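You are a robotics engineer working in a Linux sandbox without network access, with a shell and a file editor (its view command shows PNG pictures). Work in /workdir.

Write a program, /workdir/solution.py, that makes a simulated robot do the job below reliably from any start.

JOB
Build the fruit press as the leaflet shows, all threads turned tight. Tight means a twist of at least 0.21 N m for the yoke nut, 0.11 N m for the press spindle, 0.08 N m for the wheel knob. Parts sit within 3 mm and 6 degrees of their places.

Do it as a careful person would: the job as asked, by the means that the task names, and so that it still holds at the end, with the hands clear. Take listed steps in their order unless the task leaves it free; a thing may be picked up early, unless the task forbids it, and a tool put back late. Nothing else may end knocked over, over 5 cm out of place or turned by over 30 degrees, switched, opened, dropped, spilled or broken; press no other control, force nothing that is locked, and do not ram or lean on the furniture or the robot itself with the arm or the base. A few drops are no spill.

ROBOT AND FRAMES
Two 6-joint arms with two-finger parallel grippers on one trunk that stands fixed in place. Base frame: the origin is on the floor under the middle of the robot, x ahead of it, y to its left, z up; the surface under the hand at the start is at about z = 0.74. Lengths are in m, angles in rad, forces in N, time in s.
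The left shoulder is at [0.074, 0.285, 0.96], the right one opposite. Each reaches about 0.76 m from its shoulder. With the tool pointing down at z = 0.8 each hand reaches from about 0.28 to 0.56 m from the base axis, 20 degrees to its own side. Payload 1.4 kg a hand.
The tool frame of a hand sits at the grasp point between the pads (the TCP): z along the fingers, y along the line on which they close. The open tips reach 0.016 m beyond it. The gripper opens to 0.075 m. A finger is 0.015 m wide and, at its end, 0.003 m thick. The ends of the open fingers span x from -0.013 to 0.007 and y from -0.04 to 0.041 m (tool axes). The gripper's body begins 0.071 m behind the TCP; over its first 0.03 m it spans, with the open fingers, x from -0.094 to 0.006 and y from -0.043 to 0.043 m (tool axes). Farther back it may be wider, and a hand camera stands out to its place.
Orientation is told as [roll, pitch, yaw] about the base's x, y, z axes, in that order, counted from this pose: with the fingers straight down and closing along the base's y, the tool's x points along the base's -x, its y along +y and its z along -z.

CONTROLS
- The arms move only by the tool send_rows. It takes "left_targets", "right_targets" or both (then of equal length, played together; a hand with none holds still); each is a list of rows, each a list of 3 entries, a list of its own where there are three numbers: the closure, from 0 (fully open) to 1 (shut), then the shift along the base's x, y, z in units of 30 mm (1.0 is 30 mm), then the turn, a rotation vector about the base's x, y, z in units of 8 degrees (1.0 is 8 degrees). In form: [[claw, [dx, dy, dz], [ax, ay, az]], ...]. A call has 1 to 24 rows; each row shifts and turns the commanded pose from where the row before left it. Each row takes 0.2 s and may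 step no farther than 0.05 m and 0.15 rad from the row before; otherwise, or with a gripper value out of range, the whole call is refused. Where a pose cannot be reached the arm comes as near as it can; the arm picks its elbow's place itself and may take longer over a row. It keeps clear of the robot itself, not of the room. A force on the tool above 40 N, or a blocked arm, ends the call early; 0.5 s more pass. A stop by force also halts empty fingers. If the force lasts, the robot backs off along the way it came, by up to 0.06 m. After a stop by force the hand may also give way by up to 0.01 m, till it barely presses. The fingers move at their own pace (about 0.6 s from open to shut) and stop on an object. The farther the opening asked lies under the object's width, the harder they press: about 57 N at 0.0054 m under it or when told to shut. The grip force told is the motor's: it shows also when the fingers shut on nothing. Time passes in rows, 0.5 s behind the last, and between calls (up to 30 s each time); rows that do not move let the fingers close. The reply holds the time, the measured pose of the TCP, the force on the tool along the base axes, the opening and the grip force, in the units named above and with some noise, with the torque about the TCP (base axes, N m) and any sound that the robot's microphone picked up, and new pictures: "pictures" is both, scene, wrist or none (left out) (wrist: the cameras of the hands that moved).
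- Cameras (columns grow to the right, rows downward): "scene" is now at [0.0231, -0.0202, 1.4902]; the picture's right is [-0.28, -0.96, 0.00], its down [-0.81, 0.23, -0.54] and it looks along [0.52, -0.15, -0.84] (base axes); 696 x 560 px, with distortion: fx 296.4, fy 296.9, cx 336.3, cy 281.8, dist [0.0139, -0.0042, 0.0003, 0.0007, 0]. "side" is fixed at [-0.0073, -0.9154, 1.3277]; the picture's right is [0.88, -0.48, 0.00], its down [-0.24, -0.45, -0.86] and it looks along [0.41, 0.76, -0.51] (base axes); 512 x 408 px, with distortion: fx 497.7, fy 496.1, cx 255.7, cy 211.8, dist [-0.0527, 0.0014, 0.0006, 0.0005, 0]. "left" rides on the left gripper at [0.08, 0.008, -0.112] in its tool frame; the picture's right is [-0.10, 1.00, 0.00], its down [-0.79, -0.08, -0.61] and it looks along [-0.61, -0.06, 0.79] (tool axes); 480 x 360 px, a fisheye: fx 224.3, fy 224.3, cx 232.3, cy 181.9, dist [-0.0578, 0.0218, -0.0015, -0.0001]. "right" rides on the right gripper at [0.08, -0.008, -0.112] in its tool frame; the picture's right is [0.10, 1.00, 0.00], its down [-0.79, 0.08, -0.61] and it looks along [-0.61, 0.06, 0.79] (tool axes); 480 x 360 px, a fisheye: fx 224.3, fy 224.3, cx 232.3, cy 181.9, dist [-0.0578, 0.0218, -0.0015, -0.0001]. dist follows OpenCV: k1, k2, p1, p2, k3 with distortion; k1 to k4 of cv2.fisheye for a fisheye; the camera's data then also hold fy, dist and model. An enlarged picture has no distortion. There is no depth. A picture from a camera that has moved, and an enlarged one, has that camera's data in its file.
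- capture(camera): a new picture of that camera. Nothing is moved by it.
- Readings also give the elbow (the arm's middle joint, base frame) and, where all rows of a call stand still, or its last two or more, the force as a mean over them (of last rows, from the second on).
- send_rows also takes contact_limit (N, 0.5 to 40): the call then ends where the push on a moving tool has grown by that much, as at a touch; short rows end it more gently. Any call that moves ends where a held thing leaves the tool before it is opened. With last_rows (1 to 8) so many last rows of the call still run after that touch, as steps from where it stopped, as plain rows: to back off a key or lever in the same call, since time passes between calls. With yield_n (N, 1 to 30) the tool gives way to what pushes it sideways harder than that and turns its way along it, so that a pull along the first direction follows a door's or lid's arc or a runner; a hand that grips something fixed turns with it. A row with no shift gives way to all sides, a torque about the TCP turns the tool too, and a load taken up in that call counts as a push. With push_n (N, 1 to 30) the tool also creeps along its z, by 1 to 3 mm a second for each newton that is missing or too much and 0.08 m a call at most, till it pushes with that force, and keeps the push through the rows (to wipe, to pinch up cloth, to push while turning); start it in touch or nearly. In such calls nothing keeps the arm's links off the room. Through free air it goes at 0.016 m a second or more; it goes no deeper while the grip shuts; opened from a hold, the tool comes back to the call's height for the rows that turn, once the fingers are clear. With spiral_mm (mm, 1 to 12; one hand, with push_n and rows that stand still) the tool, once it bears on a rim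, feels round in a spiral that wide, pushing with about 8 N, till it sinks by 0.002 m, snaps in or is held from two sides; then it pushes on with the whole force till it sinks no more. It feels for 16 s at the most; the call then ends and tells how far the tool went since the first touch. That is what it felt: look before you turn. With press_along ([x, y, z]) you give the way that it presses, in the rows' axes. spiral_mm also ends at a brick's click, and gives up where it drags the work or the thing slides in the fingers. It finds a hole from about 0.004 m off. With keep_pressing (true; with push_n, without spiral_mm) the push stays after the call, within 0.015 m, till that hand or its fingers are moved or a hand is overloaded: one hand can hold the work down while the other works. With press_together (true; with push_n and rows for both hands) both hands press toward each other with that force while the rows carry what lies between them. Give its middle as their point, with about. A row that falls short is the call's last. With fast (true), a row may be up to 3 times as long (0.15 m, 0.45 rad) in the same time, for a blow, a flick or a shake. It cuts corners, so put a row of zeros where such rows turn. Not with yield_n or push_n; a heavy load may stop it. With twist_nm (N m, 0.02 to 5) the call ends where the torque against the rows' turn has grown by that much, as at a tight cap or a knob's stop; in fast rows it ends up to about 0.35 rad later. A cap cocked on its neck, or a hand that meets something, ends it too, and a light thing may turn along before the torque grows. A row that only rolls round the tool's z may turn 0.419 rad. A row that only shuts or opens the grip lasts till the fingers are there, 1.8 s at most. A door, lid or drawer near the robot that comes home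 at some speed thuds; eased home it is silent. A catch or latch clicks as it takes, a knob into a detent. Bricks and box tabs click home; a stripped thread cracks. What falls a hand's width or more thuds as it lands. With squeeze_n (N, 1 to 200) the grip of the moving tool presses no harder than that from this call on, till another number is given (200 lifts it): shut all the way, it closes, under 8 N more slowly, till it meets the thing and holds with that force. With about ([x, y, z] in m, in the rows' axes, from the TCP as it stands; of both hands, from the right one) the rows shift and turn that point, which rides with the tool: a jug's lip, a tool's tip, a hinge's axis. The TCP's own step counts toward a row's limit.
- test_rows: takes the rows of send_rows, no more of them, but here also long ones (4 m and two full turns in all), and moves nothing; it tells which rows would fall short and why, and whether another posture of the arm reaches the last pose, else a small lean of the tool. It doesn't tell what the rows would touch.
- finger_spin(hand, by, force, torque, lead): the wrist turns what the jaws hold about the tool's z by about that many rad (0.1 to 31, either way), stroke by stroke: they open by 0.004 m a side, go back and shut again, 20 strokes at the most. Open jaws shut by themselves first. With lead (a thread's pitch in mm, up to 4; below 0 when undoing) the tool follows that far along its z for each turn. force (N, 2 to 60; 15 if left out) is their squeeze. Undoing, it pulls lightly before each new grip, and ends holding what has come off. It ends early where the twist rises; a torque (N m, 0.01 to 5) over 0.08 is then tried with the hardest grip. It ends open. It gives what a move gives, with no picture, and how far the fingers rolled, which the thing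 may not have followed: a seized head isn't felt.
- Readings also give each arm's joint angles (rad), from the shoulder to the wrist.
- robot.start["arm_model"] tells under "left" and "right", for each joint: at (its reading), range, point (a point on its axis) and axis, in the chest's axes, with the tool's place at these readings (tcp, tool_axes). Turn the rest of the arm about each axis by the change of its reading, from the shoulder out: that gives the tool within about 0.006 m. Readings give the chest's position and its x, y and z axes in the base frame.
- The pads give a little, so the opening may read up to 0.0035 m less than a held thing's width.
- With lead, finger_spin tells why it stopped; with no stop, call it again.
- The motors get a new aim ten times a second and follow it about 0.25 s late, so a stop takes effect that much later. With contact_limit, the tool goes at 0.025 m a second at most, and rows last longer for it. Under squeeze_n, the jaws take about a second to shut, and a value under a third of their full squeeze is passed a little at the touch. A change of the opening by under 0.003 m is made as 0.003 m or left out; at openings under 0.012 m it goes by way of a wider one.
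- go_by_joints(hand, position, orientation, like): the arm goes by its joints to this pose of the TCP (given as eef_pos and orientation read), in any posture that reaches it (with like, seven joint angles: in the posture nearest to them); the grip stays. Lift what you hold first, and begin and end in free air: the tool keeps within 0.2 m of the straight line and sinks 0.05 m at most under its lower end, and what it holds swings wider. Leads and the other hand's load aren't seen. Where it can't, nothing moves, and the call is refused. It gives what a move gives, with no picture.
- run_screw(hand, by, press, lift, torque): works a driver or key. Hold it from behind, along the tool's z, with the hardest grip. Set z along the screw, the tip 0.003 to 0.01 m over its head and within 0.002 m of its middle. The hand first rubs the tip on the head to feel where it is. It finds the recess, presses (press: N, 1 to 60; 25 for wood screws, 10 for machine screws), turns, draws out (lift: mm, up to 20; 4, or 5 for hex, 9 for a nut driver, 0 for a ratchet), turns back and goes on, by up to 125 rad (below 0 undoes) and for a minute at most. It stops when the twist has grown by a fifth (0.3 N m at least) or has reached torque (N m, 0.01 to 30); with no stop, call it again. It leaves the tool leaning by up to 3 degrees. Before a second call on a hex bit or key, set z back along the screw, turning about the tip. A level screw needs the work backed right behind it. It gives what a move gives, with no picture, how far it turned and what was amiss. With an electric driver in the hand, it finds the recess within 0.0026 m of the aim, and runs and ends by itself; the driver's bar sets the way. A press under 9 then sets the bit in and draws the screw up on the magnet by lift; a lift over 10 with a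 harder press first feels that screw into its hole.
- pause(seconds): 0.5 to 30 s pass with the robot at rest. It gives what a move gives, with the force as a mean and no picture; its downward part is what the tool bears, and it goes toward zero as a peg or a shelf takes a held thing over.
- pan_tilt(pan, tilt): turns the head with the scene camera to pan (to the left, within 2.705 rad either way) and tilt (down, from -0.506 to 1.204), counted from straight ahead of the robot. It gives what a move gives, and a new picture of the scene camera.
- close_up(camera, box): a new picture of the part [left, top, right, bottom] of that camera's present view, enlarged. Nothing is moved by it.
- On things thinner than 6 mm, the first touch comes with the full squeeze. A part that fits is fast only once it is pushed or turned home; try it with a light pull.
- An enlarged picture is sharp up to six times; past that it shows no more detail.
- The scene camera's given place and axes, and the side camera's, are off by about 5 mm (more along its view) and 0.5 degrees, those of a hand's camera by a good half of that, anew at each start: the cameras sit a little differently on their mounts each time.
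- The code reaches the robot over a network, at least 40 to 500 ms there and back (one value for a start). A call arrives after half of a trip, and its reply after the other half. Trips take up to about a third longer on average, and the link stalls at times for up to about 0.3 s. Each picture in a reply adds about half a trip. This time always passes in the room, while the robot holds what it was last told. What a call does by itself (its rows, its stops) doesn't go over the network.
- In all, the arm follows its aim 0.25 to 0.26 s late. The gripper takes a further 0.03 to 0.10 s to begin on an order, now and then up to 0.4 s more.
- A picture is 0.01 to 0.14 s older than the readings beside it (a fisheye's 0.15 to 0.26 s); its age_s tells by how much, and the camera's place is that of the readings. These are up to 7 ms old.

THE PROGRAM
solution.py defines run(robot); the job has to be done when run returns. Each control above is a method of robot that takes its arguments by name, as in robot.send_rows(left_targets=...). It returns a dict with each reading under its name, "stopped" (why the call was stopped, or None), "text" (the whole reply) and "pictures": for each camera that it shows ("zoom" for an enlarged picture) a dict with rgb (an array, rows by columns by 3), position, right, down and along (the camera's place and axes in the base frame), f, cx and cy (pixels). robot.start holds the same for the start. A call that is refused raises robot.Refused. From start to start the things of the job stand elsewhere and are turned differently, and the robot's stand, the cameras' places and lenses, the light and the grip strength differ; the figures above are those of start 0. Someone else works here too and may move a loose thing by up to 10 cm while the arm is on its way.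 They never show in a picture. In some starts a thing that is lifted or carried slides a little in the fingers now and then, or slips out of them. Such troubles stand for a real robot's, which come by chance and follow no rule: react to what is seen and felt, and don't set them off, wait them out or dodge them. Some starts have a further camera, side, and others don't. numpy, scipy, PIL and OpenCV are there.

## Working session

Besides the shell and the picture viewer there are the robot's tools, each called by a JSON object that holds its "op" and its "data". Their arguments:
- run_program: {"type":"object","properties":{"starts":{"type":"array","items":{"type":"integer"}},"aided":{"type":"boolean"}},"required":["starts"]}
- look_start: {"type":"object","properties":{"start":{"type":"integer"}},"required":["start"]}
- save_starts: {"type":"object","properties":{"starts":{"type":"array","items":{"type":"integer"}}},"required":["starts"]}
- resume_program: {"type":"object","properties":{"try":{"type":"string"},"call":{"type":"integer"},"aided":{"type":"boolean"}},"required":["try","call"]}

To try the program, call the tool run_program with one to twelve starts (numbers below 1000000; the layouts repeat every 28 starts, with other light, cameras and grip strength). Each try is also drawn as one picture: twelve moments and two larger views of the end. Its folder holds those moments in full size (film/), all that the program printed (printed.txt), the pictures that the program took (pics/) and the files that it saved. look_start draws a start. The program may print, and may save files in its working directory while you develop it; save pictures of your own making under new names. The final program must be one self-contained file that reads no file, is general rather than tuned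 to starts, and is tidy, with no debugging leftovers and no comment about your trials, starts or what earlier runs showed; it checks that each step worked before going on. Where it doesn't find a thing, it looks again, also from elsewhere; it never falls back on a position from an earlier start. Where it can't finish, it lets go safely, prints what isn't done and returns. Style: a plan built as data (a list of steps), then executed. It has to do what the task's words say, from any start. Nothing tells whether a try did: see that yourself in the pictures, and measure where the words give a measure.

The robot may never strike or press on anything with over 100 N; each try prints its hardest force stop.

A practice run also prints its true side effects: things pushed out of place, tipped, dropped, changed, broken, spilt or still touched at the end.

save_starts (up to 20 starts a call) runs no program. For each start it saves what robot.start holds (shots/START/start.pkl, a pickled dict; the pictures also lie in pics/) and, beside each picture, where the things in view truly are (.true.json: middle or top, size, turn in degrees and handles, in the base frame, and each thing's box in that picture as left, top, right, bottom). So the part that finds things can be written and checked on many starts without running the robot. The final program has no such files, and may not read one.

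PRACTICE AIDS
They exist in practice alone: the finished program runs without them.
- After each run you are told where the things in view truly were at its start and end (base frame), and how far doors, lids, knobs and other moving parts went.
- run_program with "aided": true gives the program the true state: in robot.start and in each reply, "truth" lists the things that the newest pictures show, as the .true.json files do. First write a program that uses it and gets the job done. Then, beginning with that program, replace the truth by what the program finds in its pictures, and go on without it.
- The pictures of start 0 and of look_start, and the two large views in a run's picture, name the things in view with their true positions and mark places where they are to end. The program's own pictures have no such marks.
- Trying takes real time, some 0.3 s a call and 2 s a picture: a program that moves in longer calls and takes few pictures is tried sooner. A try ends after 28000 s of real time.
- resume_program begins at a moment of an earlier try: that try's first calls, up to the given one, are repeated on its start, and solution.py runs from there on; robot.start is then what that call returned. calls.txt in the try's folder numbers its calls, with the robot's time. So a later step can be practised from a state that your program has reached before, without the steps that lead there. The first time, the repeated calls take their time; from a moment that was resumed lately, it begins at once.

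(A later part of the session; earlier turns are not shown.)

```bash
cd /workdir; cat src/h_arm.py
```

```text
# ---------------------------------------------------------------- the hand

PAD = np.array([0.5, 0, -10]) * MM      # the middle of the pads
WIDEST = 75 * MM
FINGER_SECTIONS = ((-16, 4, 2.8), (0, 17, 5), (12, 29, 8), (30, 47, 14), (70, 95, 26))     # z, back edge, thickness
FINGER_OUTLINE = np.array([(35, 0, 28), (25.1, 0, 14), (17.8, 0, 2), (9.2, 0, -8), (4, 0, -13.6), (-7, 0, -13.6),
                           (-7, 2.7, -13.6), (-7, 3.7, -8), (-7, 5, -1), (-7, 6.2, 6), (-7, 7.7, 14), (-7, 11.9, 24)])


def finger_shape(side):
    return Shape([hull([(x, side * y, z) for z, back, thickness in pair for x in (-7, back) for y in (0, thickness)])
                  for pair in zip(FINGER_SECTIONS, FINGER_SECTIONS[1:])])


FINGERS = {side: finger_shape(side) for side in (-1, 1)}
FINGER_TIPS = {side: Shape(FINGERS[side].solids[:1]).cloud(2.5 * MM) for side in (-1, 1)}
FINGER_BACKS = {side: Shape(FINGERS[side].solids[1:]).cloud(6 * MM) for side in (-1, 1)}
PALM = Shape([prism(rectangle(100, 86), 70, 101, place=at(44), show=''), prism(30, 101, 190, place=at(44), show='')])
CAMERA = Shape([prism(rectangle(34, 44), 108, 140, place=at(-86)), prism(rectangle(84, 20), 112, 130, place=at(-28))])
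PALM_CLOUD = np.vstack([PALM.cloud(9 * MM), CAMERA.cloud(7 * MM)])


def hand_clouds(opening):
    """Points on the fingertips, and on the rest of the hand."""
    tips, backs = (np.vstack([cloud[side] + [0, side * opening / 2, 0] for side in cloud])
                   for cloud in (FINGER_TIPS, FINGER_BACKS))
    return tips, np.vstack([backs, PALM_CLOUD])


# ---------------------------------------------------------------- an arm

class Calibration:
    """Where a hand truly is at given motor angles: a Kalman filter on the arm's errors, fed by the hand's camera."""
    OFFSET, PLAY, SCALE, DRIFT, STAND, TOOL = (slice(6 * k, 6 * k + 6) for k in range(6))
    MIDDLE, PIVOT = np.array([0, 0.3, 1.5, 1.2, 0, 0]), pose((0.45, -0.1, TABLE_Z))
    WANDER = np.array([2, 2.5, 3, 4, 4, 4]) * 1e-3

    def __init__(self, hand):
        self.hand, self.last, self.looks = hand, self.MIDDLE, 0
        self.errors = np.zeros(36)
        self.errors[self.PLAY] = np.array([-2, -0.5, -2, -2, -2, -2]) * 1e-3
        self.covariance = np.diag(np.r_[np.array([1.2, 1.2, 1.5, 2.5, 2.5, 2.5]) * DEG, [0.003] * 6, [0.008] * 6,
                                        self.WANDER, doubt((6, 6, 1.5), (0.1, 0.1, 0.5)), doubt(1, 0.3)] ** 2)

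    def _stand(self):
        return self.PIVOT @ offset(self.errors[self.STAND]) @ inv(self.PIVOT)

    def _true(self, joints):
        e = self.errors
        return joints + e[self.OFFSET] + e[self.DRIFT] + e[self.SCALE] * (joints - self.MIDDLE)

    def pose_at(self, joints):
        return self._stand() @ forward(self.hand, self._true(joints)) @ offset(self.errors[self.TOOL])

    def joints_for(self, T):
        true = inverse(self.hand, inv(self._stand()) @ T @ inv(offset(self.errors[self.TOOL])))
        return true - (self._true(true) - true) / (1 + self.errors[self.SCALE])

    def freedom(self, motors, sides):
        """Readies the filter for a picture; gives how far the hand may be from where it is thought to be."""
        kept = np.ones(36)
        kept[self.DRIFT] = 0.9 * np.exp(-norm(motors - self.last) / 0.6)
        self.errors, self.covariance, self.last = self.errors * kept, self.covariance * np.outer(kept, kept), motors
        self.covariance[self.DRIFT, self.DRIFT] += np.diag(self.WANDER ** 2 * (1 - kept[self.DRIFT] ** 2))
        joints = motors + self.errors[self.PLAY] * sides
        T = self.pose_at(joints)
        J = np.kron(np.eye(2), T[:3, :3].T) @ jacobian(self.hand, self._true(joints))
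        self._rates = np.hstack([J, J * sides, J * (joints - self.MIDDLE), J, adjoint(inv(T) @ self.PIVOT), np.eye(6)])
        return Freedom(T, np.linalg.cholesky(self._rates @ self.covariance @ self._rates.T
                                             + np.diag(doubt(0.1, 0.03) ** 2)))

    def learn(self, sides, free, amounts, covariance):
        """Takes in the fit of the freedom that was given out last."""
        gain = self.covariance @ self._rates.T @ inv(free.spread).T
        seen = free.motion(amounts) @ free.pivot
        for _ in range(2):
            miss = twist_of(inv(self.pose_at(self.last + self.errors[self.PLAY] * sides)) @ seen)
            self.errors = self.errors + gain @ np.linalg.solve(free.spread, miss)
        self.covariance = self.covariance - gain @ (np.eye(6) - covariance) @ gain.T
        self.looks += 1


class Blocked(Failed):
    """A move ended early."""


class FellShort(Blocked):
    """The arm could not follow the way that it was told."""


class Arm:
    """Moves one arm. Friction and play make each joint trail its command on the side it last moved from."""
    FRICTION = np.array([5, 15, 12, 9, 7, 7]) * 1e-3        # rad
    STIFFNESS = np.array([80, 80, 80, 10, 10, 10])          # N m / rad
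    BACK_OFF = np.array([6, 8, 8, 10, 10, 10]) * 1e-3       # rad

    def __init__(self, robot, hand):
        self.robot, self.hand, self.calibration = robot, hand, Calibration(hand)
        self.sides, self.closure, self.parked, self.mount_known = np.zeros(6), 0.0, False, False
        self.held = self.held_width = None      # the thing in the hand, and its width between the pads
        self.hold = self.first_hold = None      # its pose in the hand: as last seen, and as it was taken
        self.take(robot.start)
        self.target = self.farthest = self.joints
        self.aim = self.unladen_aim = forward(hand, self.motors)        # the command, with and without a load's sag
        self.lens = View(robot.start['pictures'][hand])
        self.mount = self.told_mount = inv(self.aim) @ self.lens.pose
        self.way_out = None                     # the joint angles from which it last came down

    def take(self, reply):
        roll, pitch, yaw = reply[f'{self.hand}_orientation']
        self.motors = inverse(self.hand, pose(reply[f'{self.hand}_eef_pos'], rz(yaw) @ ry(pitch) @ rx(roll)))
        self.opening = reply[f'{self.hand}_width']
        self.force, self.moment = (np.array(reply[f'{self.hand}_{name}']) for name in ('force', 'moment'))
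        return reply

    @property
    def play(self):
        return self.calibration.errors[Calibration.PLAY]

    @property
    def joints(self):
        return self.motors + self.play * self.sides

    @property
    def pose(self):
        return self.calibration.pose_at(self.joints)

    @property
    def emptied(self):
        """Whether the thing that it held has slipped out."""
        return self.held is not None and self.opening < self.held_width - 4.5 * MM

    def joints_for(self, T):
        return self.calibration.joints_for(T)

    def _rows(self, command, fast):
        """The rows from the present aim to the pose at these motor angles."""
        goal = forward(self.hand, within_reach(command, 0.08))
        shift, turn = goal[:3, 3] - self.aim[:3, 3], rlog(goal[:3, :3] @ self.aim[:3, :3].T)
        count = int(max(norm(shift) / 0.0495, norm(turn) / 0.149) / (3 if fast else 1)) + 1
        self.aim, self.unladen_aim = goal, pose(self.unladen_aim[:3, 3] + shift, rexp(turn) @ self.unladen_aim[:3, :3])
        return [[self.closure, (shift / count / 0.03).tolist(), (turn / count / (8 * DEG)).tolist()]] * count

    def _command(self, joints, lead=0.0):
        return joints + (self.FRICTION - self.play) * self.sides + lead

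    def lead_for(self, joints, force):
        """How far the commands have to lead these joint angles for the hand to push with that force."""
        return jacobian(self.hand, joints)[:3].T @ force / self.STIFFNESS

    def _send(self, rows, lead=0.0, **options):
        for first in range(0, len(rows), 24):
            reply = self.take(self.robot.send_rows(**{f'{self.hand}_targets': rows[first:first + 24]}, **options))
            if reply['stopped'] or 'out of reach' in reply['text']:
                goal = self.calibration.pose_at(self.target)
                self.resume(1.0, 0.0 if reply['stopped'] else lead)
                self.unladen_aim = self.aim
                if reply['stopped']:
                    self.take(self.robot.pause(seconds=1))
                    raise Blocked(f"the {self.hand} arm {reply['stopped']}")
                if self.miss(goal) > 0.015 or np.any(lead):
                    raise FellShort(f'the {self.hand} arm falls short')
                return

    def resume(self, share, lead=0.0):
        """After a move through free air: takes the place where the arm came to rest as that of its command."""
        self.aim = blend(self.aim, forward(self.hand, self._command(self.joints, lead)), share)
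        self.target = self.farthest = self.joints
        if not self.held:
            self.unladen_aim = self.aim

    def relax(self):
        """Stays in place, but neither pushes nor bears a load any longer."""
        self.aim, self.target, self.farthest = self.unladen_aim, self.joints, self.joints
        self.follow([self.joints])

    def _rest(self):
        return [self.closure, [0, 0, 0], [0, 0, 0]]

    def follow(self, path, exact=True, lead=0.0, still=0, jaws=None, **options):
        """Goes through these joint angles, after setting the jaws. lead is added to the commands, to bear a force."""
        rows, self.parked = [], False
        if jaws is not None:
            self.set_opening(jaws)
            rows.append(self._rest())
        for joints in path:
            sides = np.where((joints - self.farthest) * self.sides < -0.002, -self.sides, self.sides)
            sides = np.where(sides == 0, np.sign(joints - self.target), sides)
            self.farthest = np.where((joints - self.farthest) * sides > 0, joints, self.farthest)
            turned, self.sides = (sides != self.sides).any(), sides
            if turned and exact:
                rows += self._rows(self._command(self.target, lead), options.get('fast'))
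            rows += self._rows(self._command(joints, lead), options.get('fast'))
            self.target = joints
        self._send(rows + [self._rest()] * still, lead=lead, **options)

    def straight(self, T, step=0.02, start=()):
        """The joint angles along a straight way to T from the last target, or from the end of the path start."""
        start = self.calibration.pose_at([self.target, *start][-1])
        twist = twist_of(inv(start) @ T)
        count = int(max(norm(twist[:3]) / step, norm(twist[3:]) / 0.1)) + 1
        path = self.joints_for(np.array([blend(start, T, (k + 1) / count) for k in range(count)]))
        if joint_room(path[-1]) < -0.05:
            raise Failed(f'the {self.hand} arm does not reach that far')
        return list(path[joint_room(path) >= -0.05])

    def line_up(self, T, height, step, beyond=0.0):
        """The joint angles from T straight up by that height, or till the arm is that far beyond its reach."""
        heights = np.linspace(0, height, int(np.ceil(height / step - 1e-6)) + 1)
        line = self.joints_for(np.array([raised(T, z) for z in heights]))
        return [line[0], *within_reach(line[1:1 + np.argmax(np.r_[joint_room(line[1:]), -9] < -beyond)])]

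    def lift(self, height, step=8 * MM):
        self.follow(self.line_up(self.calibration.pose_at(self.target), max(height, 0), step, 0.2)[1:], still=1)

    def back_out(self):
        """Goes back up to where it came down from."""
        top, self.way_out = self.way_out, None
        self.lift(self.calibration.pose_at(top)[2, 3] - self.pose[2, 3])
        self.follow(np.linspace(self.target, top, 8)[1:], exact=False)

    def run_up(self, T):
        """The last two steps to T, such that each joint arrives the way it will go on when the hand is lowered."""
        joints = self.joints_for(T)
        onward = self.joints_for(raised(T, -0.01)) - joints
        sides = np.where(np.abs(onward) > 0.002, np.sign(onward), [1, 1, 1, -1, -1, 1])
        return [joints - sides * self.BACK_OFF, joints]

    def miss(self, T):
        """How far the pads, and what they hold, are from where they would be with the hand at T."""
        points = np.vstack([PAD, apply(self.hold, self.held.kind.shape.skin[::9])]) if self.held else PAD[None]
        return norm(apply(self.pose, points) - apply(T, points), axis=1).max()

    def arrive(self, path, T):
        """Goes along the path and on to T, which is in free air."""
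        self.follow([*path, *self.run_up(T)], exact=False, still=1)
        self.resume(0.4 if self.miss(T) < 2.5 * MM else 0.8)

    def descent(self, T, height):
        """The joint angles from that height over T slowly down to T."""
        line = self.line_up(T, height, 3 * MM, 0.03)
        return [self.run_up(self.calibration.pose_at(line[-1]))[0], *line[::-1]]

    def come_down(self, T, height=12 * MM):
        """Goes to that height over T, and from there down to T."""
        descent = self.descent(T, height)
        top, now = self.calibration.pose_at(descent[1]), self.calibration.pose_at(self.target)
        below = top[2, 3] - now[2, 3]
        way = self.line_up(now, below, max(6 * MM, below / 4), 0.03)[1:] if below > 4 * MM else []
        self.follow([*way, *self.straight(top, start=way[-1:])[:-1], *descent], still=1)

    def settle(self, T, tolerance, tries=2):
        """Brings the hand to T, which is in free air, till it is within the tolerance."""
        for _ in range(tries):
            if self.miss(T) > tolerance:
                self.come_down(T)
                self.resume(0.3 if self.miss(T) < 2.5 * MM else 0.7)

    def set_opening(self, opening):
        """Takes effect with the next move."""
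        self.closure = float(np.clip(1 - opening / WIDEST, 0, 1))

    def jaws(self, opening):
        self.set_opening(opening)
        self._send([self._rest()])

    def cloud(self, opening=None):
        """Points all over the hand and what it holds."""
        held = [apply(self.hold, self.held.kind.shape.skin)] if self.held else []
        return np.vstack([*hand_clouds(opening or self.opening), *held])

    def screens(self):
        """The hand itself, which hides a part of its camera's view."""
        T = self.pose
        return [Item(PALM, T, rides=True)] + [Item(FINGERS[side], T @ pose((0, side * self.opening / 2, 0)), rides=True)
                                              for side in FINGERS]

    def picture(self, points, half):
        """A picture of the hand's camera: the whole, or an enlarged one of that many px around these points."""
        if points is None:
            view = View(self.robot.capture(camera=self.hand)['pictures'][self.hand])
        else:
            self.lens.pose = self.pose @ self.mount
            pixels, room = self.lens.project(points), np.array([165, 150]) - half
            middle = np.clip((pixels.min(0) + pixels.max(0)) / 2, self.lens.centre - room, self.lens.centre + room)
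            box = np.r_[middle - half, middle + half].tolist()
            view = View(self.robot.close_up(camera=self.hand, box=box)['pictures']['zoom'])
        self.motors = inverse(self.hand, view.pose @ inv(self.told_mount))
        view.pose = self.pose @ self.mount
        return view

    def find_fingers(self):
        """Measures how the camera sits on the hand, by the outline of the fingers."""
        self.jaws(0.07)
        view = self.picture(np.array([apply(self.pose, (0, side * 0.04, 0)) for side in FINGERS]), 80)
        outlines = [Item(Shape([wire((FINGER_OUTLINE + [0, self.opening / MM / 2, 0]) * [1, side, 1])]), self.pose)
                    for side in FINGERS]
        camera = freedom(view.pose, (2, 2, 3), 0.2)
        fit = Fit(view, outlines, camera).search()
        if min(item.match for item in outlines) > 0.55:
            self.mount, self.mount_known = inv(self.pose) @ fit.moved(camera) @ view.pose, True
```

```bash
cd /workdir; cat src/i_planner.py src/k_plan.py
```

```text
# ---------------------------------------------------------------- planning moves

@dataclass
class Thread:
    torque: float               # N m that count as tight
    travel: float               # from where it starts to where it is tight
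    pitch: float


@dataclass(eq=False)
class Place:
    """Where a thing is to go."""
    support: Thing              # None for the table
    local: np.ndarray           # the pose there
    gates: tuple = ()           # where the thing enters something on its way down: height over the place, and play
    thread: Thread = None

    @property
    def pose(self):
        return self.support.pose @ self.local if self.support else self.local

    @property
    def slack(self):
        play = min([play for _, play in self.gates], default=0) / MM
        if self.thread:
            return doubt((0.4, 0.4, 2), (0.7, 0.7, 2))
        return doubt((play / 2, play / 2, 0.4), (1.5, 1.5, 1)) if self.support else ON_TABLE

    @property
    def entry(self):
        """Where the thing is set down; a threaded one goes on from there by turning."""
        return raised(self.pose, self.thread.travel if self.thread else 0)


@dataclass
class Grasp:
    arm: Arm
    pose: np.ndarray            # of the hand
    turn: float                 # of the pinch about the thing's z, a multiple of its fold
    width: float                # of the thing between the pads
    opening: float              # of the fingers on their way in and out
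    gap: float                  # the room that they have then
    cost: float
    firm: bool                  # or a makeshift


@dataclass
class Move:
    take: Grasp
    give: Grasp
    place: Place
    cost: float

    @property
    def fold(self):
        """How the thing will be turned in its place."""
        return at(R=rz(self.give.turn - self.take.turn))


def cheapest(options):
    return min(filter(None, options), key=lambda option: option.cost, default=None)


def turned_about(T, centre, angle):
    """The pose T, turned about the upright through the centre."""
    return pose(centre, rz(angle)) @ pose(-centre) @ T


class Planner:
    TILTS = np.arange(-180, 180, 10) * DEG                  # of the hand on a thing, about the closing line
    GAPS = ((10 * MM, 0.0), (6 * MM, 0.4), (3.5 * MM, 1.5))     # and their costs
    TRAVEL_HEIGHTS = (0.11, 0.05)                           # of an empty hand, and of a load
    LEAST_ROOM, MOST_LEAN, SPARE_HEIGHT = 0.03, 72 * DEG, 0.016
    HANDOVER_COST, WOBBLE_COST = 3.0, 12.0
    TUCKED, WELL_BENT = np.array([-0.15, 1.2, 1.35, 0.0]), 0.8      # the joints between azimuth and roll; the elbow

    def __init__(self, world, arms):
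        self.world, self.arms = world, arms
        self.whim, self.chance = 0.0, np.random.default_rng(0)      # after a mishap, whim makes it try another way

    @staticmethod
    def arm_clear(arm, joints, terrain):
        _, points, axes = chain(arm.hand, joints)
        elbow, knuckle, wrist = points[2:5]
        motor = wrist + np.outer((0, 0.035, 0.07), axes[4])
        return terrain.clear(np.vstack([np.linspace(elbow, knuckle, 7)[2:], motor]), 45)

    def hand_fits(self, arm, T, opening, terrain):
        tips, rest = hand_clouds(opening)
        return (terrain.clear(apply(T, tips), 2, 0.5) and terrain.clear(apply(T, rest), 4, 2)
                and self.arm_clear(arm, arm.joints_for(T), terrain))

    @staticmethod
    def rise(points, terrain, margin=8):
        """How far the points have to be lifted to be clear of everything."""
        return max(0.0, margin * MM - terrain.above(points, margin).min())

    def headroom(self, arm, T, cloud, terrain):
        """How high over T the hand is well clear of everything, as far as it reaches."""
        heights = np.linspace(0, self.rise(apply(T, cloud), terrain, 15), 24)
        room = joint_room(arm.joints_for(np.array([raised(T, height) for height in heights])))
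        return heights[np.argmax(np.r_[room[1:], -1] < 0.02)]

    @staticmethod
    def holding(arm, T, grasp):
        """The pose of the hand at which the thing in it is at T; a round thing may be turned any way."""
        turn = 0 if arm.held.kind.looks else yaw_of(inv(T) @ grasp.pose @ arm.hold)
        return T @ at(R=rz(turn)) @ inv(arm.hold)

    def sweep(self, arm, T, centre, way, limit=3.3):
        """How far the hand can turn from T about the upright through the centre, that way round."""
        angles = np.arange(0.1, limit, 0.1)
        room = joint_room(arm.joints_for(np.array([turned_about(T, centre, way * angle) for angle in angles])))
        return 0.1 * np.argmax(np.r_[room, -1] < self.LEAST_ROOM)

    @functools.lru_cache(maxsize=32)
    def styles(self, kind):
        """The ways to hold a thing: the hand's pose on it, the width between the pads, and 0 or a makeshift's cost."""
        return tuple(zip(*((frame @ at(R=rz(flip) @ ry(-tilt)) @ pose(-PAD), width,
                            (index >= len(kind.pinches)) * (1 + 0.15 * index))
                           for index, (frame, width) in enumerate(kind.pinches + kind.makeshifts)
                           for flip in ((0, np.pi) if kind.looks else (0,)) for tilt in self.TILTS)))

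    def grasps(self, kind, T, terrain, rise, threaded=False, only=None):
        """For each arm and way to hold a thing at T, the best grasp from which the hand can rise that far."""
        holds, widths, penalties = self.styles(kind)
        poses = T @ np.array(around(kind.folds, at()))[:, None] @ np.array(holds)
        folds, styles = np.nonzero(poses[..., 2, 2] > np.cos(self.MOST_LEAN))
        poses, found = poses[folds, styles], {}
        for arm in self.arms:
            joints = arm.joints_for(poses)
            room, spare = (np.minimum(joint_room(joints), joint_room(arm.joints_for(pose(UP * height) @ poses)))
                           for height in (rise, rise + self.SPARE_HEIGHT))
            leans = (np.arccos(poses[:, 2, 2].clip(max=1)) / (25 * DEG)) ** 2
            costs = 3 * leans if threaded else leans + 0.1 * joints[:, 5] ** 2
            costs += sum(0.15 / (free.clip(0, 0.5) + 0.05) for free in (room, spare)) + np.array(penalties)[styles]
            costs += self.whim * self.chance.random(costs.shape)
            for index in sorted(np.flatnonzero(room > self.LEAST_ROOM), key=costs.item):
                hand, cost, style = poses[index], costs[index], styles[index]
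                best, width = found.get((arm, style)), widths[style]
                if (best and best.cost <= cost) or (only is not None and (arm, style) not in only):
                    continue
                if threaded:
                    stroke = self.sweep(arm, hand, T[:3, 3], -1)
                    cost += 3.3 - stroke if stroke >= 1.2 else np.inf
                for gap, more in self.GAPS:
                    turn, opening = 2 * np.pi * folds[index] / kind.folds, width + 2 * gap
                    if cost + more < (best.cost if best else np.inf) and self.hand_fits(arm, hand, opening, terrain):
                        found[arm, style] = Grasp(arm, hand, turn, width, opening, gap, cost + more, not penalties[style])
                        break
        return found

    def grasps_at(self, thing, T, without, threaded=False, only=None):
        """The grasps on a thing at T, given the terrain without it."""
        shape = thing.kind.shape
        rise = self.rise(apply(T, shape.skin), without)
        return self.grasps(thing.kind, T, Terrain(without.heights, [(shape, T)]), rise, threaded, only)

    def turning_grasp(self, thing):
        grasp = cheapest(self.grasps_at(thing, thing.pose, self.world.terrain([thing]), True).values())
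        if not grasp:
            raise Failed(f'no hand gets at the {thing.name}')
        return grasp

    @staticmethod
    def pair(takes, gives, place):
        return cheapest(Move(take, gives[key], place, take.cost + gives[key].cost)
                        for key, take in takes.items() if key in gives)

    def stops(self, thing, without, spacing=0.045, R=np.eye(3)):
        """Free places where a thing can lie for a while, turned by R."""
        shape, spots = thing.kind.shape, ground_grid(spacing)
        spots = spots[self.world.room_around(spots) > 0.05]
        turns = np.arange(8 if abs(R[2, 2]) < 0.9 else 4 if thing.kind.folds == 2 else 1) * np.pi / 4
        rest, skin = shape.lying(R), shape.skin[::3]
        places = [Place(None, flat(x, y, turn) @ rest) for x, y, _ in spots for turn in turns]
        return [place for place in places if without.clear(points := apply(place.pose, skin), 18, -1)
                and without.clear(points, 45, -100) and self.world.room_around(points).min() > 0.025]

    def stopovers(self, thing, without, first, last):
        """Groups of stops on a thing's way from the first arm to the last; each group may lead on to those before it."""
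        def handy_for(arms, R=np.eye(3)):
            return sorted(self.stops(thing, without, R=R), key=lambda stop: max(
                abs(norm(stop.pose[:2, 3] - SHOULDER[arm.hand][:2]) - 0.36) for arm in arms))
        yield [home for home in self.world.homes(thing)
               if without.clear(apply(home.pose, thing.kind.shape.skin * 0.8), 0, -3)] + handy_for([first, last])[:16]
        for R in thing.kind.rests if tilt_of(thing.pose) > 20 * DEG else ():
            yield handy_for([first], R)[:48]
        yield handy_for([first])[:50]

    def choose_end(self, stave):
        """Of a stave that lies, either end may become the top: takes the one that is easier to get at."""
        def cost(T):
            takes = self.grasps_at(stave, T, without).values()
            return min([take.cost + (tilt_of(inv(T) @ take.pose) / (25 * DEG)) ** 2 for take in takes], default=np.inf)
        without = self.world.terrain([stave])
        stave.local = min(stave.local, stave.local @ at(z=STAVE_LENGTH, R=ry(np.pi)), key=cost)

    def fairest(self, takes, gives, rivals):
        """The straight move to one of the places that is best, counting how hard it makes it for the rivals."""
        def moves(takes):
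            return [self.pair(takes, gives[place], place) for place in gives]

        def in_all(column):
            rest = np.delete(costs, column, 1)
            return mine[column].cost + rest[linear_sum_assignment(rest)].sum()
        mine, terrain = moves(takes), self.world.terrain()
        costs = np.reshape([min(move.cost if move else np.inf, self.WOBBLE_COST) for rival in rivals
                            for move in moves(self.grasps(rival.kind, rival.pose, terrain, 0.025))], (-1, len(mine)))
        return mine[min(np.flatnonzero(mine), key=in_all, default=0)]

    def move(self, thing, places, rivals=()):
        """The next move that brings a thing to one of the places, straight or by a stop where it is taken anew; or None."""
        if thing.kind is STAVE and not thing.support:
            self.choose_end(thing)
        without = self.world.terrain([thing])
        takes = self.grasps_at(thing, thing.pose, without)
        gives = {place: {key: grasp for key, grasp in self.grasps_at(thing, place.entry, without, bool(place.thread)).items()
                         if grasp.firm} for place in places}
        ends = [grasp for grasps in gives.values() for grasp in grasps.values()]
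        if not ends:
            raise Failed(f'no hand gets at the place of the {thing.name}')
        if not takes:
            return None
        best = self.fairest(takes, gives, rivals)
        take, give = cheapest(takes.values()), cheapest(ends)
        if best and best.cost < take.cost + give.cost + self.HANDOVER_COST + 1.5:
            return best
        onward = [(grasps, 0.0) for grasps in gives.values()]       # grasps at a stop, and the cost of the way on
        for stops in self.stopovers(thing, without, take.arm, give.arm):
            for stop in stops:
                there = self.grasps_at(thing, stop.pose, without)
                rest = min([there[key].cost + grasps[key].cost + more for grasps, more in onward
                            for key in there.keys() & grasps.keys()], default=None)
                if rest is not None:
                    wobbly = thing.kind.topples and stop.support is None and tilt_of(stop.pose) < 20 * DEG
                    onward.append((there, rest + self.HANDOVER_COST + self.WOBBLE_COST * wobbly))
                    if first := self.pair(takes, there, stop):
                        first.cost += onward[-1][1]
                        best = cheapest([best, first])
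            if best:
                break
        return best

    def hooks(self, thing, way, terrain):
        """Ways to set the shut fingers behind an edge of a thing so that they can draw it that way, the best first."""
        shape, opening, gap, found = thing.kind.shape, 2 * MM, 4 * MM, []
        alone, (tips, rest) = Terrain(0 * terrain.heights, [(shape, thing.pose)]), hand_clouds(opening)
        spots = thing.middle - np.outer(np.arange(-shape.radius, shape.radius + 0.04, MM), way)
        for arm, roll, lean in itertools.product(self.arms, (0, 90 * DEG, -90 * DEG), np.arange(0, 66, 4) * DEG):
            R = rz(bearing(thing.middle - SHOULDER[arm.hand])) @ ry(-lean) @ rz(roll)
            if lean > 30 * DEG and way @ heading(bearing(SHOULDER[arm.hand] - thing.middle)) < 0.9:
                continue
            ends = tips @ R.T
            starts = spots - ends[ends[:, 2] < ends[:, 2].min() + 0.5 * MM].mean(0)
            rises = -alone.above(starts[:, None] + np.vstack([tips, rest[rest[:, 2] < 0.03]]) @ R.T, 0).min(1)
            depths = np.maximum.accumulate(rises) - rises
            for depth in np.array([9, 6, 4, 2.5, 1.5]) * MM:
                first = np.argmax(depths >= depth)
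                if not first or first + 3 >= len(spots):
                    continue
                T = pose(starts[first + (3 if depth > 3 * MM else 0)] + UP * rises[first], R)
                joints = arm.joints_for(np.array([T, raised(T, depth + self.SPARE_HEIGHT)]))
                room = joint_room(joints).min()
                if room > 0 and terrain.clear(apply(T, rest), 2, 0) and self.arm_clear(arm, joints[0], terrain):
                    cost = (lean / (25 * DEG)) ** 2 + 30 * MM / depth + 0.3 / (min(room, 0.5) + 0.05)
                    found.append(Grasp(arm, T, 0, 0, opening, gap, cost + self.whim * self.chance.random(), False))
        return sorted(found, key=lambda hook: hook.cost)

    def rake(self, thing):
        """A hook and a shift that draw a thing over the table to where it is easier to take."""
        def trouble(shift):
            takes = self.grasps_at(thing, shifted(thing.pose, shift), without).values()
            return min([take.cost + 3 * (not take.firm) for take in takes], default=50) + 25 * norm(shift)

        def passes(hook, shift):
            return all(joint_room(hook.arm.joints_for(T)) > 0 and self.hand_fits(hook.arm, T, hook.opening, without)
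                       for T in (shifted(hook.pose, share * shift) for share in shares))
        without, skin = self.world.terrain([thing]), apply(thing.pose, thing.kind.shape.skin[::3])
        homeward = bearing(min((shoulder - thing.middle for shoulder in SHOULDER.values()), key=norm))
        options, shares = [], np.linspace(0, 1, 6)
        for aside in np.r_[15, -15, -150:181:30] * DEG if skin[:, 2].max() < TABLE_Z + 0.03 else ():
            hooks = self.hooks(thing, heading(homeward + aside), self.world.terrain())[:12]
            for shift in np.outer((0.025, 0.05, 0.075, 0.1), heading(homeward + aside)):
                if (self.world.room_around(thing.middle + shift) < min(0.03, self.world.room_around(thing.middle))
                        or not all(without.clear(skin + share * shift, 2, -2) for share in shares[1:])):
                    break
                hook = next((hook for hook in hooks if passes(hook, shift)), None)
                options += [(trouble(shift) + hook.cost + 3 * abs(aside), hook, shift)] if hook else []
        if not options:
            raise Failed(f'no hand gets the {thing.name} to its place')
        return min(options, key=lambda option: option[0])[1:]

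    def move_aside(self, thing, keep_free, goal):
        """A move that takes a thing off the ground that these shapes cover, to where it is handy for the goal."""
        without = self.world.terrain([thing])
        takes = self.grasps_at(thing, thing.pose, without)
        shoulder = min(SHOULDER.values(), key=lambda shoulder: norm(shoulder - goal))
        stops = sorted(self.stops(thing, Terrain(without.heights, keep_free), 0.025),
                       key=lambda stop: abs(norm(stop.pose[:2, 3] - shoulder[:2]) - 0.33)
                       + 0.3 * norm(stop.pose[:3, 3] - thing.pose[:3, 3]))
        after = Terrain(without.heights, keep_free[-1:])
        for stop in stops:
            move = self.pair(takes, self.grasps_at(thing, stop.pose, after, only=takes), stop)
            if move and move.cost < cheapest(takes.values()).cost + 4:
                return move
        return None

    def sites(self):
        """Where to pull the base so that the hands reach over it better, and what lies in the way; the best first."""
        world = self.world
        start, outline = world.base.pose, apply(world.base.pose, BASE.shape.cloud(8 * MM)) * [1, 1, 0] + UP * TABLE_Z
        near_rack = min(HANDS, key=lambda hand: norm(SHOULDER[hand] - world.rack.middle))
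        loose = [thing for thing in world.located([world.base, world.rack, world.holder])]
        fixed = world.terrain([world.base, *loose], walls=False)
        skins = {thing: apply(thing.pose, thing.kind.shape.skin[::3]) * [1, 1, 0] + UP * TABLE_Z for thing in loose}
        footprint = Terrain(0 * world.floor, [(BASE.shape, start)])

        def reach_cost(point):
            away = {hand: norm(point[:2] - SHOULDER[hand][:2]) for hand in HANDS}
            return 40 * max(0, min(away.values()) - 0.385) + 15 * max(0, away[near_rack] - 0.41)
        found = []
        for angle in yaw_of(start) + np.r_[30:151:5, 210:331:5] * DEG:
            in_way, best = set(), (reach_cost(start[:3, 3]) - 0.4, None, [])
            for shift in np.outer(np.arange(0.01, 0.3, 0.01), heading(angle)):
                if world.room_around(start[:3, 3] + shift) < 0.07 or not fixed.clear(outline + shift, 15, -1):
                    break
                in_way |= {thing for thing in loose if not footprint.clear(skins[thing] - shift, 15, -1)}
                cost = reach_cost(start[:3, 3] + shift) + 2 * norm(shift) + sum(
                    0.1 + 10 * thing.kind.shape.radius for thing in in_way)
                if cost < best[0]:
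                    best = (cost, shifted(start, shift), [thing for thing in loose if thing in in_way])
            found.append(best)
        return [(goal, in_way) for _, goal, in_way in sorted(found, key=lambda site: site[0]) if goal is not None]

    def pull(self, goal, in_way):
        """A grasp on the base's rim, on the side toward the goal, for when nothing is in the way any longer; or None."""
        base, options = self.world.base, []
        before, after = self.world.terrain(in_way), self.world.terrain([base, *in_way], [(BASE.shape, goal)])
        shift = goal[:3, 3] - base.pose[:3, 3]
        for (frame, width), side in itertools.product(BASE.pinches, around(2, at())):
            askew = abs(wrap(bearing(apply(base.pose @ side, frame[:3, 3]) - base.pose[:3, 3]) - bearing(shift)))
            if askew < 16 * DEG:
                rim = Kind('rim', BASE.shape, (), 1, 1, ((side @ frame, width),))
                move = self.pair(self.grasps(rim, base.pose, before, 0.03), self.grasps(rim, goal, after, 0.03), None)
                options += [(move.cost + 10 * askew, move.take)] if move else []
        return min(options, key=lambda option: option[0], default=(0, None))[1]

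    def outlook(self, arm, point, side=0.0):
        """A pose well over everything from which the hand's camera looks at the point, turned about that far aside."""
        terrain, cloud = self.world.terrain(), np.vstack(hand_clouds(WIDEST))
        turns = sorted(np.arange(-180, 180, 20) * DEG, key=lambda turn: abs(turn - side))
        for turn, height, tilt in itertools.product(turns, (0.22, 0.17, 0.26), (0, 20 * DEG, -20 * DEG)):
            R = rz(bearing(point - SHOULDER[arm.hand]) + turn) @ ry(-tilt)
            ray = R @ arm.mount[:3, 2]
            T = pose(point + ray * height / ray[2], R)
            joints = arm.joints_for(T)
            if (joint_room(joints) > 0.1 and terrain.clear(apply(T, cloud), 45 if arm.calibration.looks < 2 else 20)
                    and self.arm_clear(arm, joints, terrain)):
                return T
        return None

    def route(self, arm, T, opening=None):
        """Three runs of joint angles that lead to T: straight up, across above everything, straight down; or None."""
        terrain, begin = self.world.terrain(), arm.calibration.pose_at(arm.target)
        cloud = arm.cloud(opening)
        if joint_room(arm.joints_for(T)) < -0.03:
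            raise Failed(f'the {arm.hand} arm does not reach that far')
        far = norm(T[:2, 3] - begin[:2, 3]) > 0.05

        def upward(end, cloud, margin, spare):
            points = apply(end, cloud)
            needed = self.rise(points, terrain, margin)
            wanted = max(needed + spare, far * (TABLE_Z + self.TRAVEL_HEIGHTS[bool(arm.held)] - points[:, 2].min()))
            line = np.array(arm.line_up(end, wanted, 2 * MM))
            heights = np.array([arm.calibration.pose_at(joints)[2, 3] for joints in line]) - end[2, 3]
            height = heights[(joint_room(line) > 0.08) | (heights < needed + MM)].max()
            return arm.line_up(end, max(height - 0.1 * MM, 0), 0.02) if height >= needed - 2 * MM else None

        def across(corners, margin):
            path = []
            for a, b in zip(corners, corners[1:]):
                ends = [forward(arm.hand, joints) for joints in (a, (a + b) / 2, b)]
                steps = [twist_of(inv(A) @ B) for A, B in zip(ends, ends[1:])]
                count = int(sum(max(norm(step[:3]) / 0.042, norm(step[3:]) / 0.13) for step in steps)) + 1
                fine = np.linspace(a, b, 3 * count + 1)[1:] if norm(b - a) else []
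                if not all(terrain.clear(apply(arm.calibration.pose_at(joints), cloud), margin, margin - 2)
                           and self.arm_clear(arm, joints, terrain) for joints in fine):
                    return None
                path += list(fine[2::3])
            return path

        for margin, spare in itertools.product((15, 8, 3), (0.0, 0.05, 0.11, 0.2)):
            up, down = upward(begin, arm.cloud(), margin, spare), upward(T, cloud, margin, spare)
            for share in (0, 0.2, 0.4, 0.7, 1) if up and down else ():
                corners = [end + BENDING * far * max(0, self.WELL_BENT - end[2]) for end in (up[-1], down[-1])]
                corners = [end + share * (np.r_[end[0], self.TUCKED, end[5]] - end) for end in corners]
                path = across([up[-1], *corners, down[-1]], margin)
                if path is not None:
                    return up[1:], path, down[::-1]
        return None


# ---------------------------------------------------------------- the plan

@dataclass
class Step:
    text: str
    things: list
    places: list                # each thing goes to one of these that is still free; with none, to within reach


def make_plan(world):
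    """The steps of the leaflet, in its order."""
    def places(support, poses, gates_mm, thread=None):
        return [Place(support, local, tuple(np.array(gates_mm) * MM), thread) for local in poses]
    base, sieve, spindle = world.base, world.sieve, world.spindle
    pocket_depth, cap_top = SIEVE_TOP - SIEVE_FLOOR, DISH_FLOOR + SIEVE_FLOOR + BLOCK_TOP - CAP_SOCKET + CAP_HEIGHT
    pockets = places(sieve, around(10, at(STAVE_RING, z=SIEVE_FLOOR)), [(STAVE_LENGTH, 4), (pocket_depth, 1)])
    studs = places(base, around(2, at(POST_X, z=NUT_SEAT)), [(NUT_LEAD_IN, 1.2)],
                   Thread(0.21, (STUD_TOP - NUT_LEAD_IN - NUT_SEAT) * MM, 1.5 * MM))
    spindle_thread = Thread(0.11, (POST_SHOULDER + BUSH_TOP - THREAD_FOOT - SPINDLE_LEAD_IN - cap_top) * MM, 4 * MM)
    knob_thread = Thread(0.08, (SPINDLE_TOP - KNOB_LEAD_IN - HEX_TOP - WHEEL_TOP) * MM, 1.25 * MM)
    return [
        Step('stand the base where the hands reach over it', [base], []),
        Step('lay the sieve in the dish', [sieve], places(base, [at(z=DISH_FLOOR)], [(4.1, 1.5)])),
        Step('stand the ten staves in the pockets', world.staves, pockets),
        Step('set the hoop over the staves', [world.hoop],
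             places(sieve, [at(z=SIEVE_FLOOR + STAVE_LENGTH - HOOP_SKIRT)], [(HOOP_SKIRT, 1.5)])),
        Step('lower the block into the basket', [world.block],
             places(sieve, [at(z=SIEVE_FLOOR)], [(STAVE_LENGTH + 3, 3), (pocket_depth, 2.5)])),
        Step('set the cap on the block', [world.cap],
             places(world.block, [at(z=BLOCK_TOP - CAP_SOCKET)], [(CAP_SOCKET, 1)])),
        Step('lay the yoke on the posts', [world.yoke],
             places(base, [at(z=POST_SHOULDER)], [(STUD_TOP - POST_SHOULDER, 0.6)])),
        Step('screw the two nuts tight', world.nuts, studs),
        Step('screw the spindle down tight', [spindle],
             places(base, [at(z=cap_top)], [(THREAD_FOOT + SPINDLE_LEAD_IN, 1)], spindle_thread)),
        Step('set the wheel on the spindle', [world.wheel],
             places(spindle, [at(z=HEX_TOP)], [(SPINDLE_TOP - HEX_TOP, 2.5), (SQUARE_TOP - HEX_TOP, 0.6)])),
        Step('screw the knob tight', [world.knob],
             places(spindle, [at(z=HEX_TOP + WHEEL_TOP)], [(KNOB_LEAD_IN, 1.2)], knob_thread))]


def run(robot):
    job = Job(robot)
    plan = make_plan(job.world)
    try:
        job.prepare()
        for step in plan:
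            job.do(step)
    except (Failed, robot.Refused) as trouble:
        print(f'Stopped: {trouble}.')
    job.retire()
    undone = [step.text for step in plan if job.left(step)]
    print('Not done: ' + '; '.join(undone) if undone else 'The press is built.')
```

```bash
cd /workdir; sed -n 1,260p src/j_job.py
```

```text
# ---------------------------------------------------------------- doing the steps

class Missing(Failed):
    """A thing is not where it was thought to be."""

    def __init__(self, thing):
        super().__init__(f'the {thing.name} is not where it was')
        self.thing = thing


class Job:
    PARKED = {'left': np.array([-0.35, -0.3, 0.97, 1.37, 0, 0]), 'right': np.array([0, -0.3, 0.97, 1.37, 0, 0])}
    HOLD_DOUBTS = (doubt((1.5, 0.5, 0.3), (1, 2, 1)), doubt((1.5, 0.7, 3), (2, 6, 2)))      # as taken; after a slide
    HOVER, PRESS, TUG, MOST_MISHAPS = 5 * MM, 3 * MM, 12 * MM, 6
    TORQUE_MARGIN, WRIST_FRICTION = 1.5, 0.1
    PROBES = [(0, 0), (0, 0)] + [radius * heading(2.4 * k)[:2] for k, radius in enumerate(np.sqrt(np.linspace(0.5, 6, 22)))]

    def __init__(self, robot):
        self.world, self.arms = World(), [Arm(robot, hand) for hand in HANDS]
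        self.head, self.planner = Head(robot, self.world), Planner(self.world, self.arms)
        self.base_near = False

    # ---- getting about

    def go(self, arm, T, opening, exact):
        for _ in range(4):
            with contextlib.suppress(FellShort):
                if route := self.planner.route(arm, T, opening):
                    up, across, down = route
                    if up:
                        arm.follow(up)
                    if opening:
                        arm.set_opening(opening)
                    arm.way_out = down[0]
                    return arm.arrive(across + down[:-1], T) if exact else arm.follow(across + down, exact=False)
                if arm.way_out is None:
                    break
                arm.back_out()
        raise Failed(f'the {arm.hand} arm finds no clear way')

    def travel(self, arm, T, opening=None):
        for other in self.arms:
            if other is not arm:
                self.park(other)
        self.go(arm, T, opening, True)

    def park(self, arm):
        if not arm.parked:
            self.go(arm, arm.calibration.pose_at(self.PARKED[arm.hand]), None, False)
            arm.parked = True

    # ---- looking

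    def look(self, arm, wanted=(), points=None, half=100):
        """Takes a picture with the hand's camera and learns from it where the hand, its load and the things are."""
        view = arm.picture(points, half)
        camera = arm.calibration.freedom(arm.motors, arm.sides)
        view.pose, view.screens = arm.pose @ arm.mount, arm.screens()
        if arm.held:
            self.find_load(arm, view)
            view.screens.append(Item(arm.held.kind.shape, arm.pose @ arm.hold, rides=True))
        fit = self.world.fit(view, camera, wanted)
        if fit:
            mine = fit.columns[camera]
            arm.calibration.learn(arm.sides, camera, fit.amounts[mine], fit.covariance[mine, mine])
            moved, view.pose = arm.pose @ arm.mount @ inv(view.pose), arm.pose @ arm.mount
            for item in view.screens:
                item.pose = moved @ item.pose
        return view

    def find_load(self, arm, view):
        """Measures how the thing in the hand lies there."""
        if arm.emptied:
            raise Blocked(f'the {arm.held.name} has slipped out of the {arm.hand} hand')
        kind, bar = arm.held.kind, 0.0
        pivot = arm.pose @ pose(PAD, ry(np.arctan2(arm.hold[0, 2], arm.hold[2, 2])))
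        sight_line = apply(inv(pivot), view.pose[:3, 3])
        ways = np.eye(6)                # it shifts across the line of sight, along the closing line, and downward
        ways[:3, 0], ways[:3, 2] = np.cross([0, 1, 0], sight_line) / norm(sight_line), pivot[2, :3] * [1, 0, 1]
        for slid, hold in enumerate((arm.first_hold, arm.hold)):
            spread = (ways * self.HOLD_DOUBTS[slid])[:, :5 if kind is STAVE else 6]
            item = Item(kind.shape, arm.pose @ hold, (Freedom(pivot, spread),))
            fit = Fit(view, [item], None, view.screens)
            in_view = fit.count()
            fit.search()
            if item.fits and item.weakest > bar and item.seen > 0.75 * in_view and np.abs(fit.amounts).max() < 3.3:
                arm.hold = inv(arm.pose) @ fit.pose_of(item)
                arm.first_hold = arm.hold if slid else arm.first_hold
                if item.weakest > 0.58:
                    return
            bar = min(item.weakest, 0.5) + 0.12

    def sight(self, arm, thing, points):
        """A look that has to show the thing, or something that rests on it. In the rack, a stave may show faintly."""
        def shows(points, share):
            for link in thing.stack:
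                link.loosen(share)
            view = self.look(arm, thing.stack, points)
            if thing.doubt[5] > 20 * DEG:
                self.world.find_turn(thing, view)
            if thing.kind.flips and thing.trace is not None and not thing.support:
                self.world.find_side(thing, view)
            return (any(other.shown for other in self.world.things if thing in other.stack)
                    or share > 1 and thing.support is self.world.rack and thing.support.shown and not thing.absent)
        if not (shows(points, 0.4) or shows(points, 1.5) or (shows(None, 3) and shows(points, 0.4))):
            raise Missing(thing)

    def calibrate(self, arm):
        """Looks at the things on the arm's side from a few places, which shows the errors of its joints."""
        if arm.calibration.looks >= 2:
            return
        near = sorted(self.world.located(), key=lambda thing: norm(thing.middle - SHOULDER[arm.hand]))
        middle = np.mean([thing.middle for thing in near[:4]] + [self.world.base.middle] * 3, 0)
        for side in (0, 0.9, -0.9, 0.4, -0.4):
            T = self.planner.outlook(arm, middle, side)
            if T is not None and arm.calibration.looks < 3:
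                self.travel(arm, T, 0.07)
                if not arm.mount_known:
                    arm.find_fingers()
                self.look(arm)
        if arm.calibration.looks < 2:
            raise Failed(f'the {arm.hand} camera does not show the parts')

    def prepare(self):
        for arm in self.arms:
            arm.find_fingers()
            arm.follow(np.linspace(arm.joints, self.PARKED[arm.hand], 14)[1:], exact=False)
            arm.parked = True
        self.head.survey()
        self.search()
        if not self.world.base.located:
            raise Failed('the press base cannot be found')

    def search(self, views=()):
        """Looks with the hands' cameras for what is missing: from all sides where it got lost, and then around."""
        world, views = self.world, list(views)
        traces = [thing.trace for thing in world.missing() if thing.trace is not None]
        middles = traces or [thing.middle for thing in world.located()]
        grid = sorted((point for point in ground_grid(0.15) if point[0] > 0.15
                       and any(norm(point[:2] - middle[:2]) < 0.25 for middle in middles)),
                      key=lambda point: min([norm(point - trace) for trace in traces], default=point[0]))
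        for side, point in [(side, None) for side in (0, 1.2, -1.2, 0.6) if traces] + [(0, point) for point in grid]:
            if not world.missing():
                return
            if point is None:
                point = np.r_[np.mean([thing.trace for thing in world.missing() if thing.trace is not None] or traces, 0)[:2],
                              TABLE_Z + 0.02]
            side += self.planner.whim * self.planner.chance.uniform(-0.3, 0.3)
            arm = next((arm for arm in sorted(self.arms, key=lambda arm: norm(point - SHOULDER[arm.hand]))
                        if self.planner.outlook(arm, point, side) is not None), None)
            if arm:
                with contextlib.suppress(Failed):
                    self.calibrate(arm)
                    self.travel(arm, self.planner.outlook(arm, point, side), 0.07)
                    self.look(arm)
                    views.append(self.look(arm, (), point[None], 135))
                    world.find_missing(views[:1] + views[1:][-3:])

    def find_again(self, suspect=None):
        """Checks the loose things and the one that a hand has missed, and looks for all that are not where they were.

        One that shows nowhere else is taken to be in its place still, unless it may have fallen over."""
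        for arm in self.arms:
            self.park(arm)
        view, gone = self.head.check(suspect.stack if suspect else ())
        gone |= {suspect} if suspect and suspect.astray else set()
        before = [(thing, thing.support, thing.local) for thing in gone if not thing.astray]
        for thing, middle in [(thing, thing.middle) for thing in gone]:
            thing.lose(middle)
        self.world.find_missing([view])
        self.search([view])
        for thing, support, local in before:
            if thing.local is None and not (support is self.world.rack and thing.absent):
                thing.support, thing.local, thing.astray = support, local, False

    # ---- taking and putting

    def close_in(self, thing, grasp):
        """Brings the open fingers to a thing; gives the pose aimed at, or None where it lies too unlike what was planned."""
        arm, hold = grasp.arm, inv(grasp.pose) @ thing.pose
        self.calibrate(arm)

        def over(height):
            return raised(thing.pose @ inv(hold), height)
        terrain = self.world.terrain()
        high = self.planner.headroom(arm, over(0), arm.cloud(grasp.opening), terrain)
        wide, narrow = (self.planner.rise(apply(over(0), hand_clouds(grasp.opening)[0]), terrain, margin) for margin in (15, 6))
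        low = min(wide - 5 * MM, max(high, narrow))
        self.travel(arm, over(max(low, high)), grasp.opening)
        self.look(arm)
        for _ in range(3):
            self.sight(arm, thing, np.vstack([apply(thing.pose, thing.kind.shape.skin[::5]), arm.pose[:3, 3]]))
            change = twist_of(inv(grasp.pose) @ over(0))
            if norm(change[:3]) > 15 * MM or norm(change[3:]) > 7 * DEG or joint_room(arm.joints_for(over(0))) < -0.01:
                return None
            miss = arm.miss(over(low))
            arm.settle(over(low), 0.3 * grasp.gap)
            if miss < 2 * grasp.gap:
                break
        arm.follow(arm.straight(over(0), 8 * MM), still=1)
        arm.resume(0.5)
        arm.settle(over(0), 3 * MM)
        if arm.miss(over(0)) > 4.5 * MM:
            raise Blocked(f'the fingers do not get around the {thing.name}')
        return over(0)

    def reach_for(self, thing, grasp):
        """Shuts the fingers on a thing; gives its pose in the hand, or None as close_in does."""
        arm, T = grasp.arm, self.close_in(thing, grasp)
        if T is None:
            return None
        arm.jaws(0)
        aside = apply(inv(arm.pose) @ T, PAD) - PAD
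        if not -4.5 * MM < arm.opening - grasp.width < 2.5 * MM:
            arm.jaws(grasp.opening)
            raise Missing(thing)
        return shifted(inv(T) @ thing.pose, aside * [1, 0, 1])

    def rake(self, thing, hook, shift):
        """Sets the shut fingers behind an edge of a thing and draws it over the table."""
        arm, T = hook.arm, self.close_in(thing, hook)
        if T is not None:
            arm.follow(arm.straight(shifted(T, shift), 5 * MM), lead=arm.lead_for(arm.joints, -UP), still=1)
            moved = (arm.pose[:3, 3] - T[:3, 3]) * [1, 1, 0]
            thing.put(shifted(thing.pose, moved * (1 - hook.gap / norm(shift))), None, ON_TABLE)
            thing.loosen(3)
            self.let_go(thing, hook)

    def caught(self, arm, T):
        """Whether something holds the load, with the hand at T, against a light tug to and fro along the line of sight."""
        ends = []
        for side in (-1, 1, 0):
            arm.follow(arm.straight(shifted(T, side * self.TUG * heading(yaw_of(T))), 4 * MM), still=1)
            ends.append(arm.pose[:2, 3])
        return norm(ends[1] - ends[0]) < self.TUG

    def put(self, thing, move):
        """Sets the thing in the hand down in its place, feeling it through each gate on the way, and lets go."""
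        arm, grasp, place, shape = move.give.arm, move.give, move.place, thing.kind.shape
        rise = self.planner.rise(apply(place.entry, shape.skin), self.world.terrain())
        gates = [(gate, play) for gate, play in place.gates if gate < rise] or [(0, 5 * MM)]
        deepest = max(7 * MM, 0.14 * norm(shape.skin[:, :2], axis=1).max())

        def over(height, aside=(0, 0)):
            return self.planner.holding(arm, shifted(place.entry @ move.fold, np.r_[aside, height]), grasp)

        def height():
            return (arm.pose @ arm.hold)[2, 3] - place.entry[2, 3]

        def look(height):
            points = apply(place.entry @ move.fold, shape.skin[::5])
            points = np.vstack([points + UP * height, points, apply(arm.pose @ arm.hold, shape.skin[::5])])
            points = np.vstack([points[points[:, 2] < points[:, 2].min() + height + 0.03], arm.pose[:3, 3]])
            if place.support:
                self.sight(arm, place.support.stack[0], points)
            else:
                self.look(arm, (), points)
```

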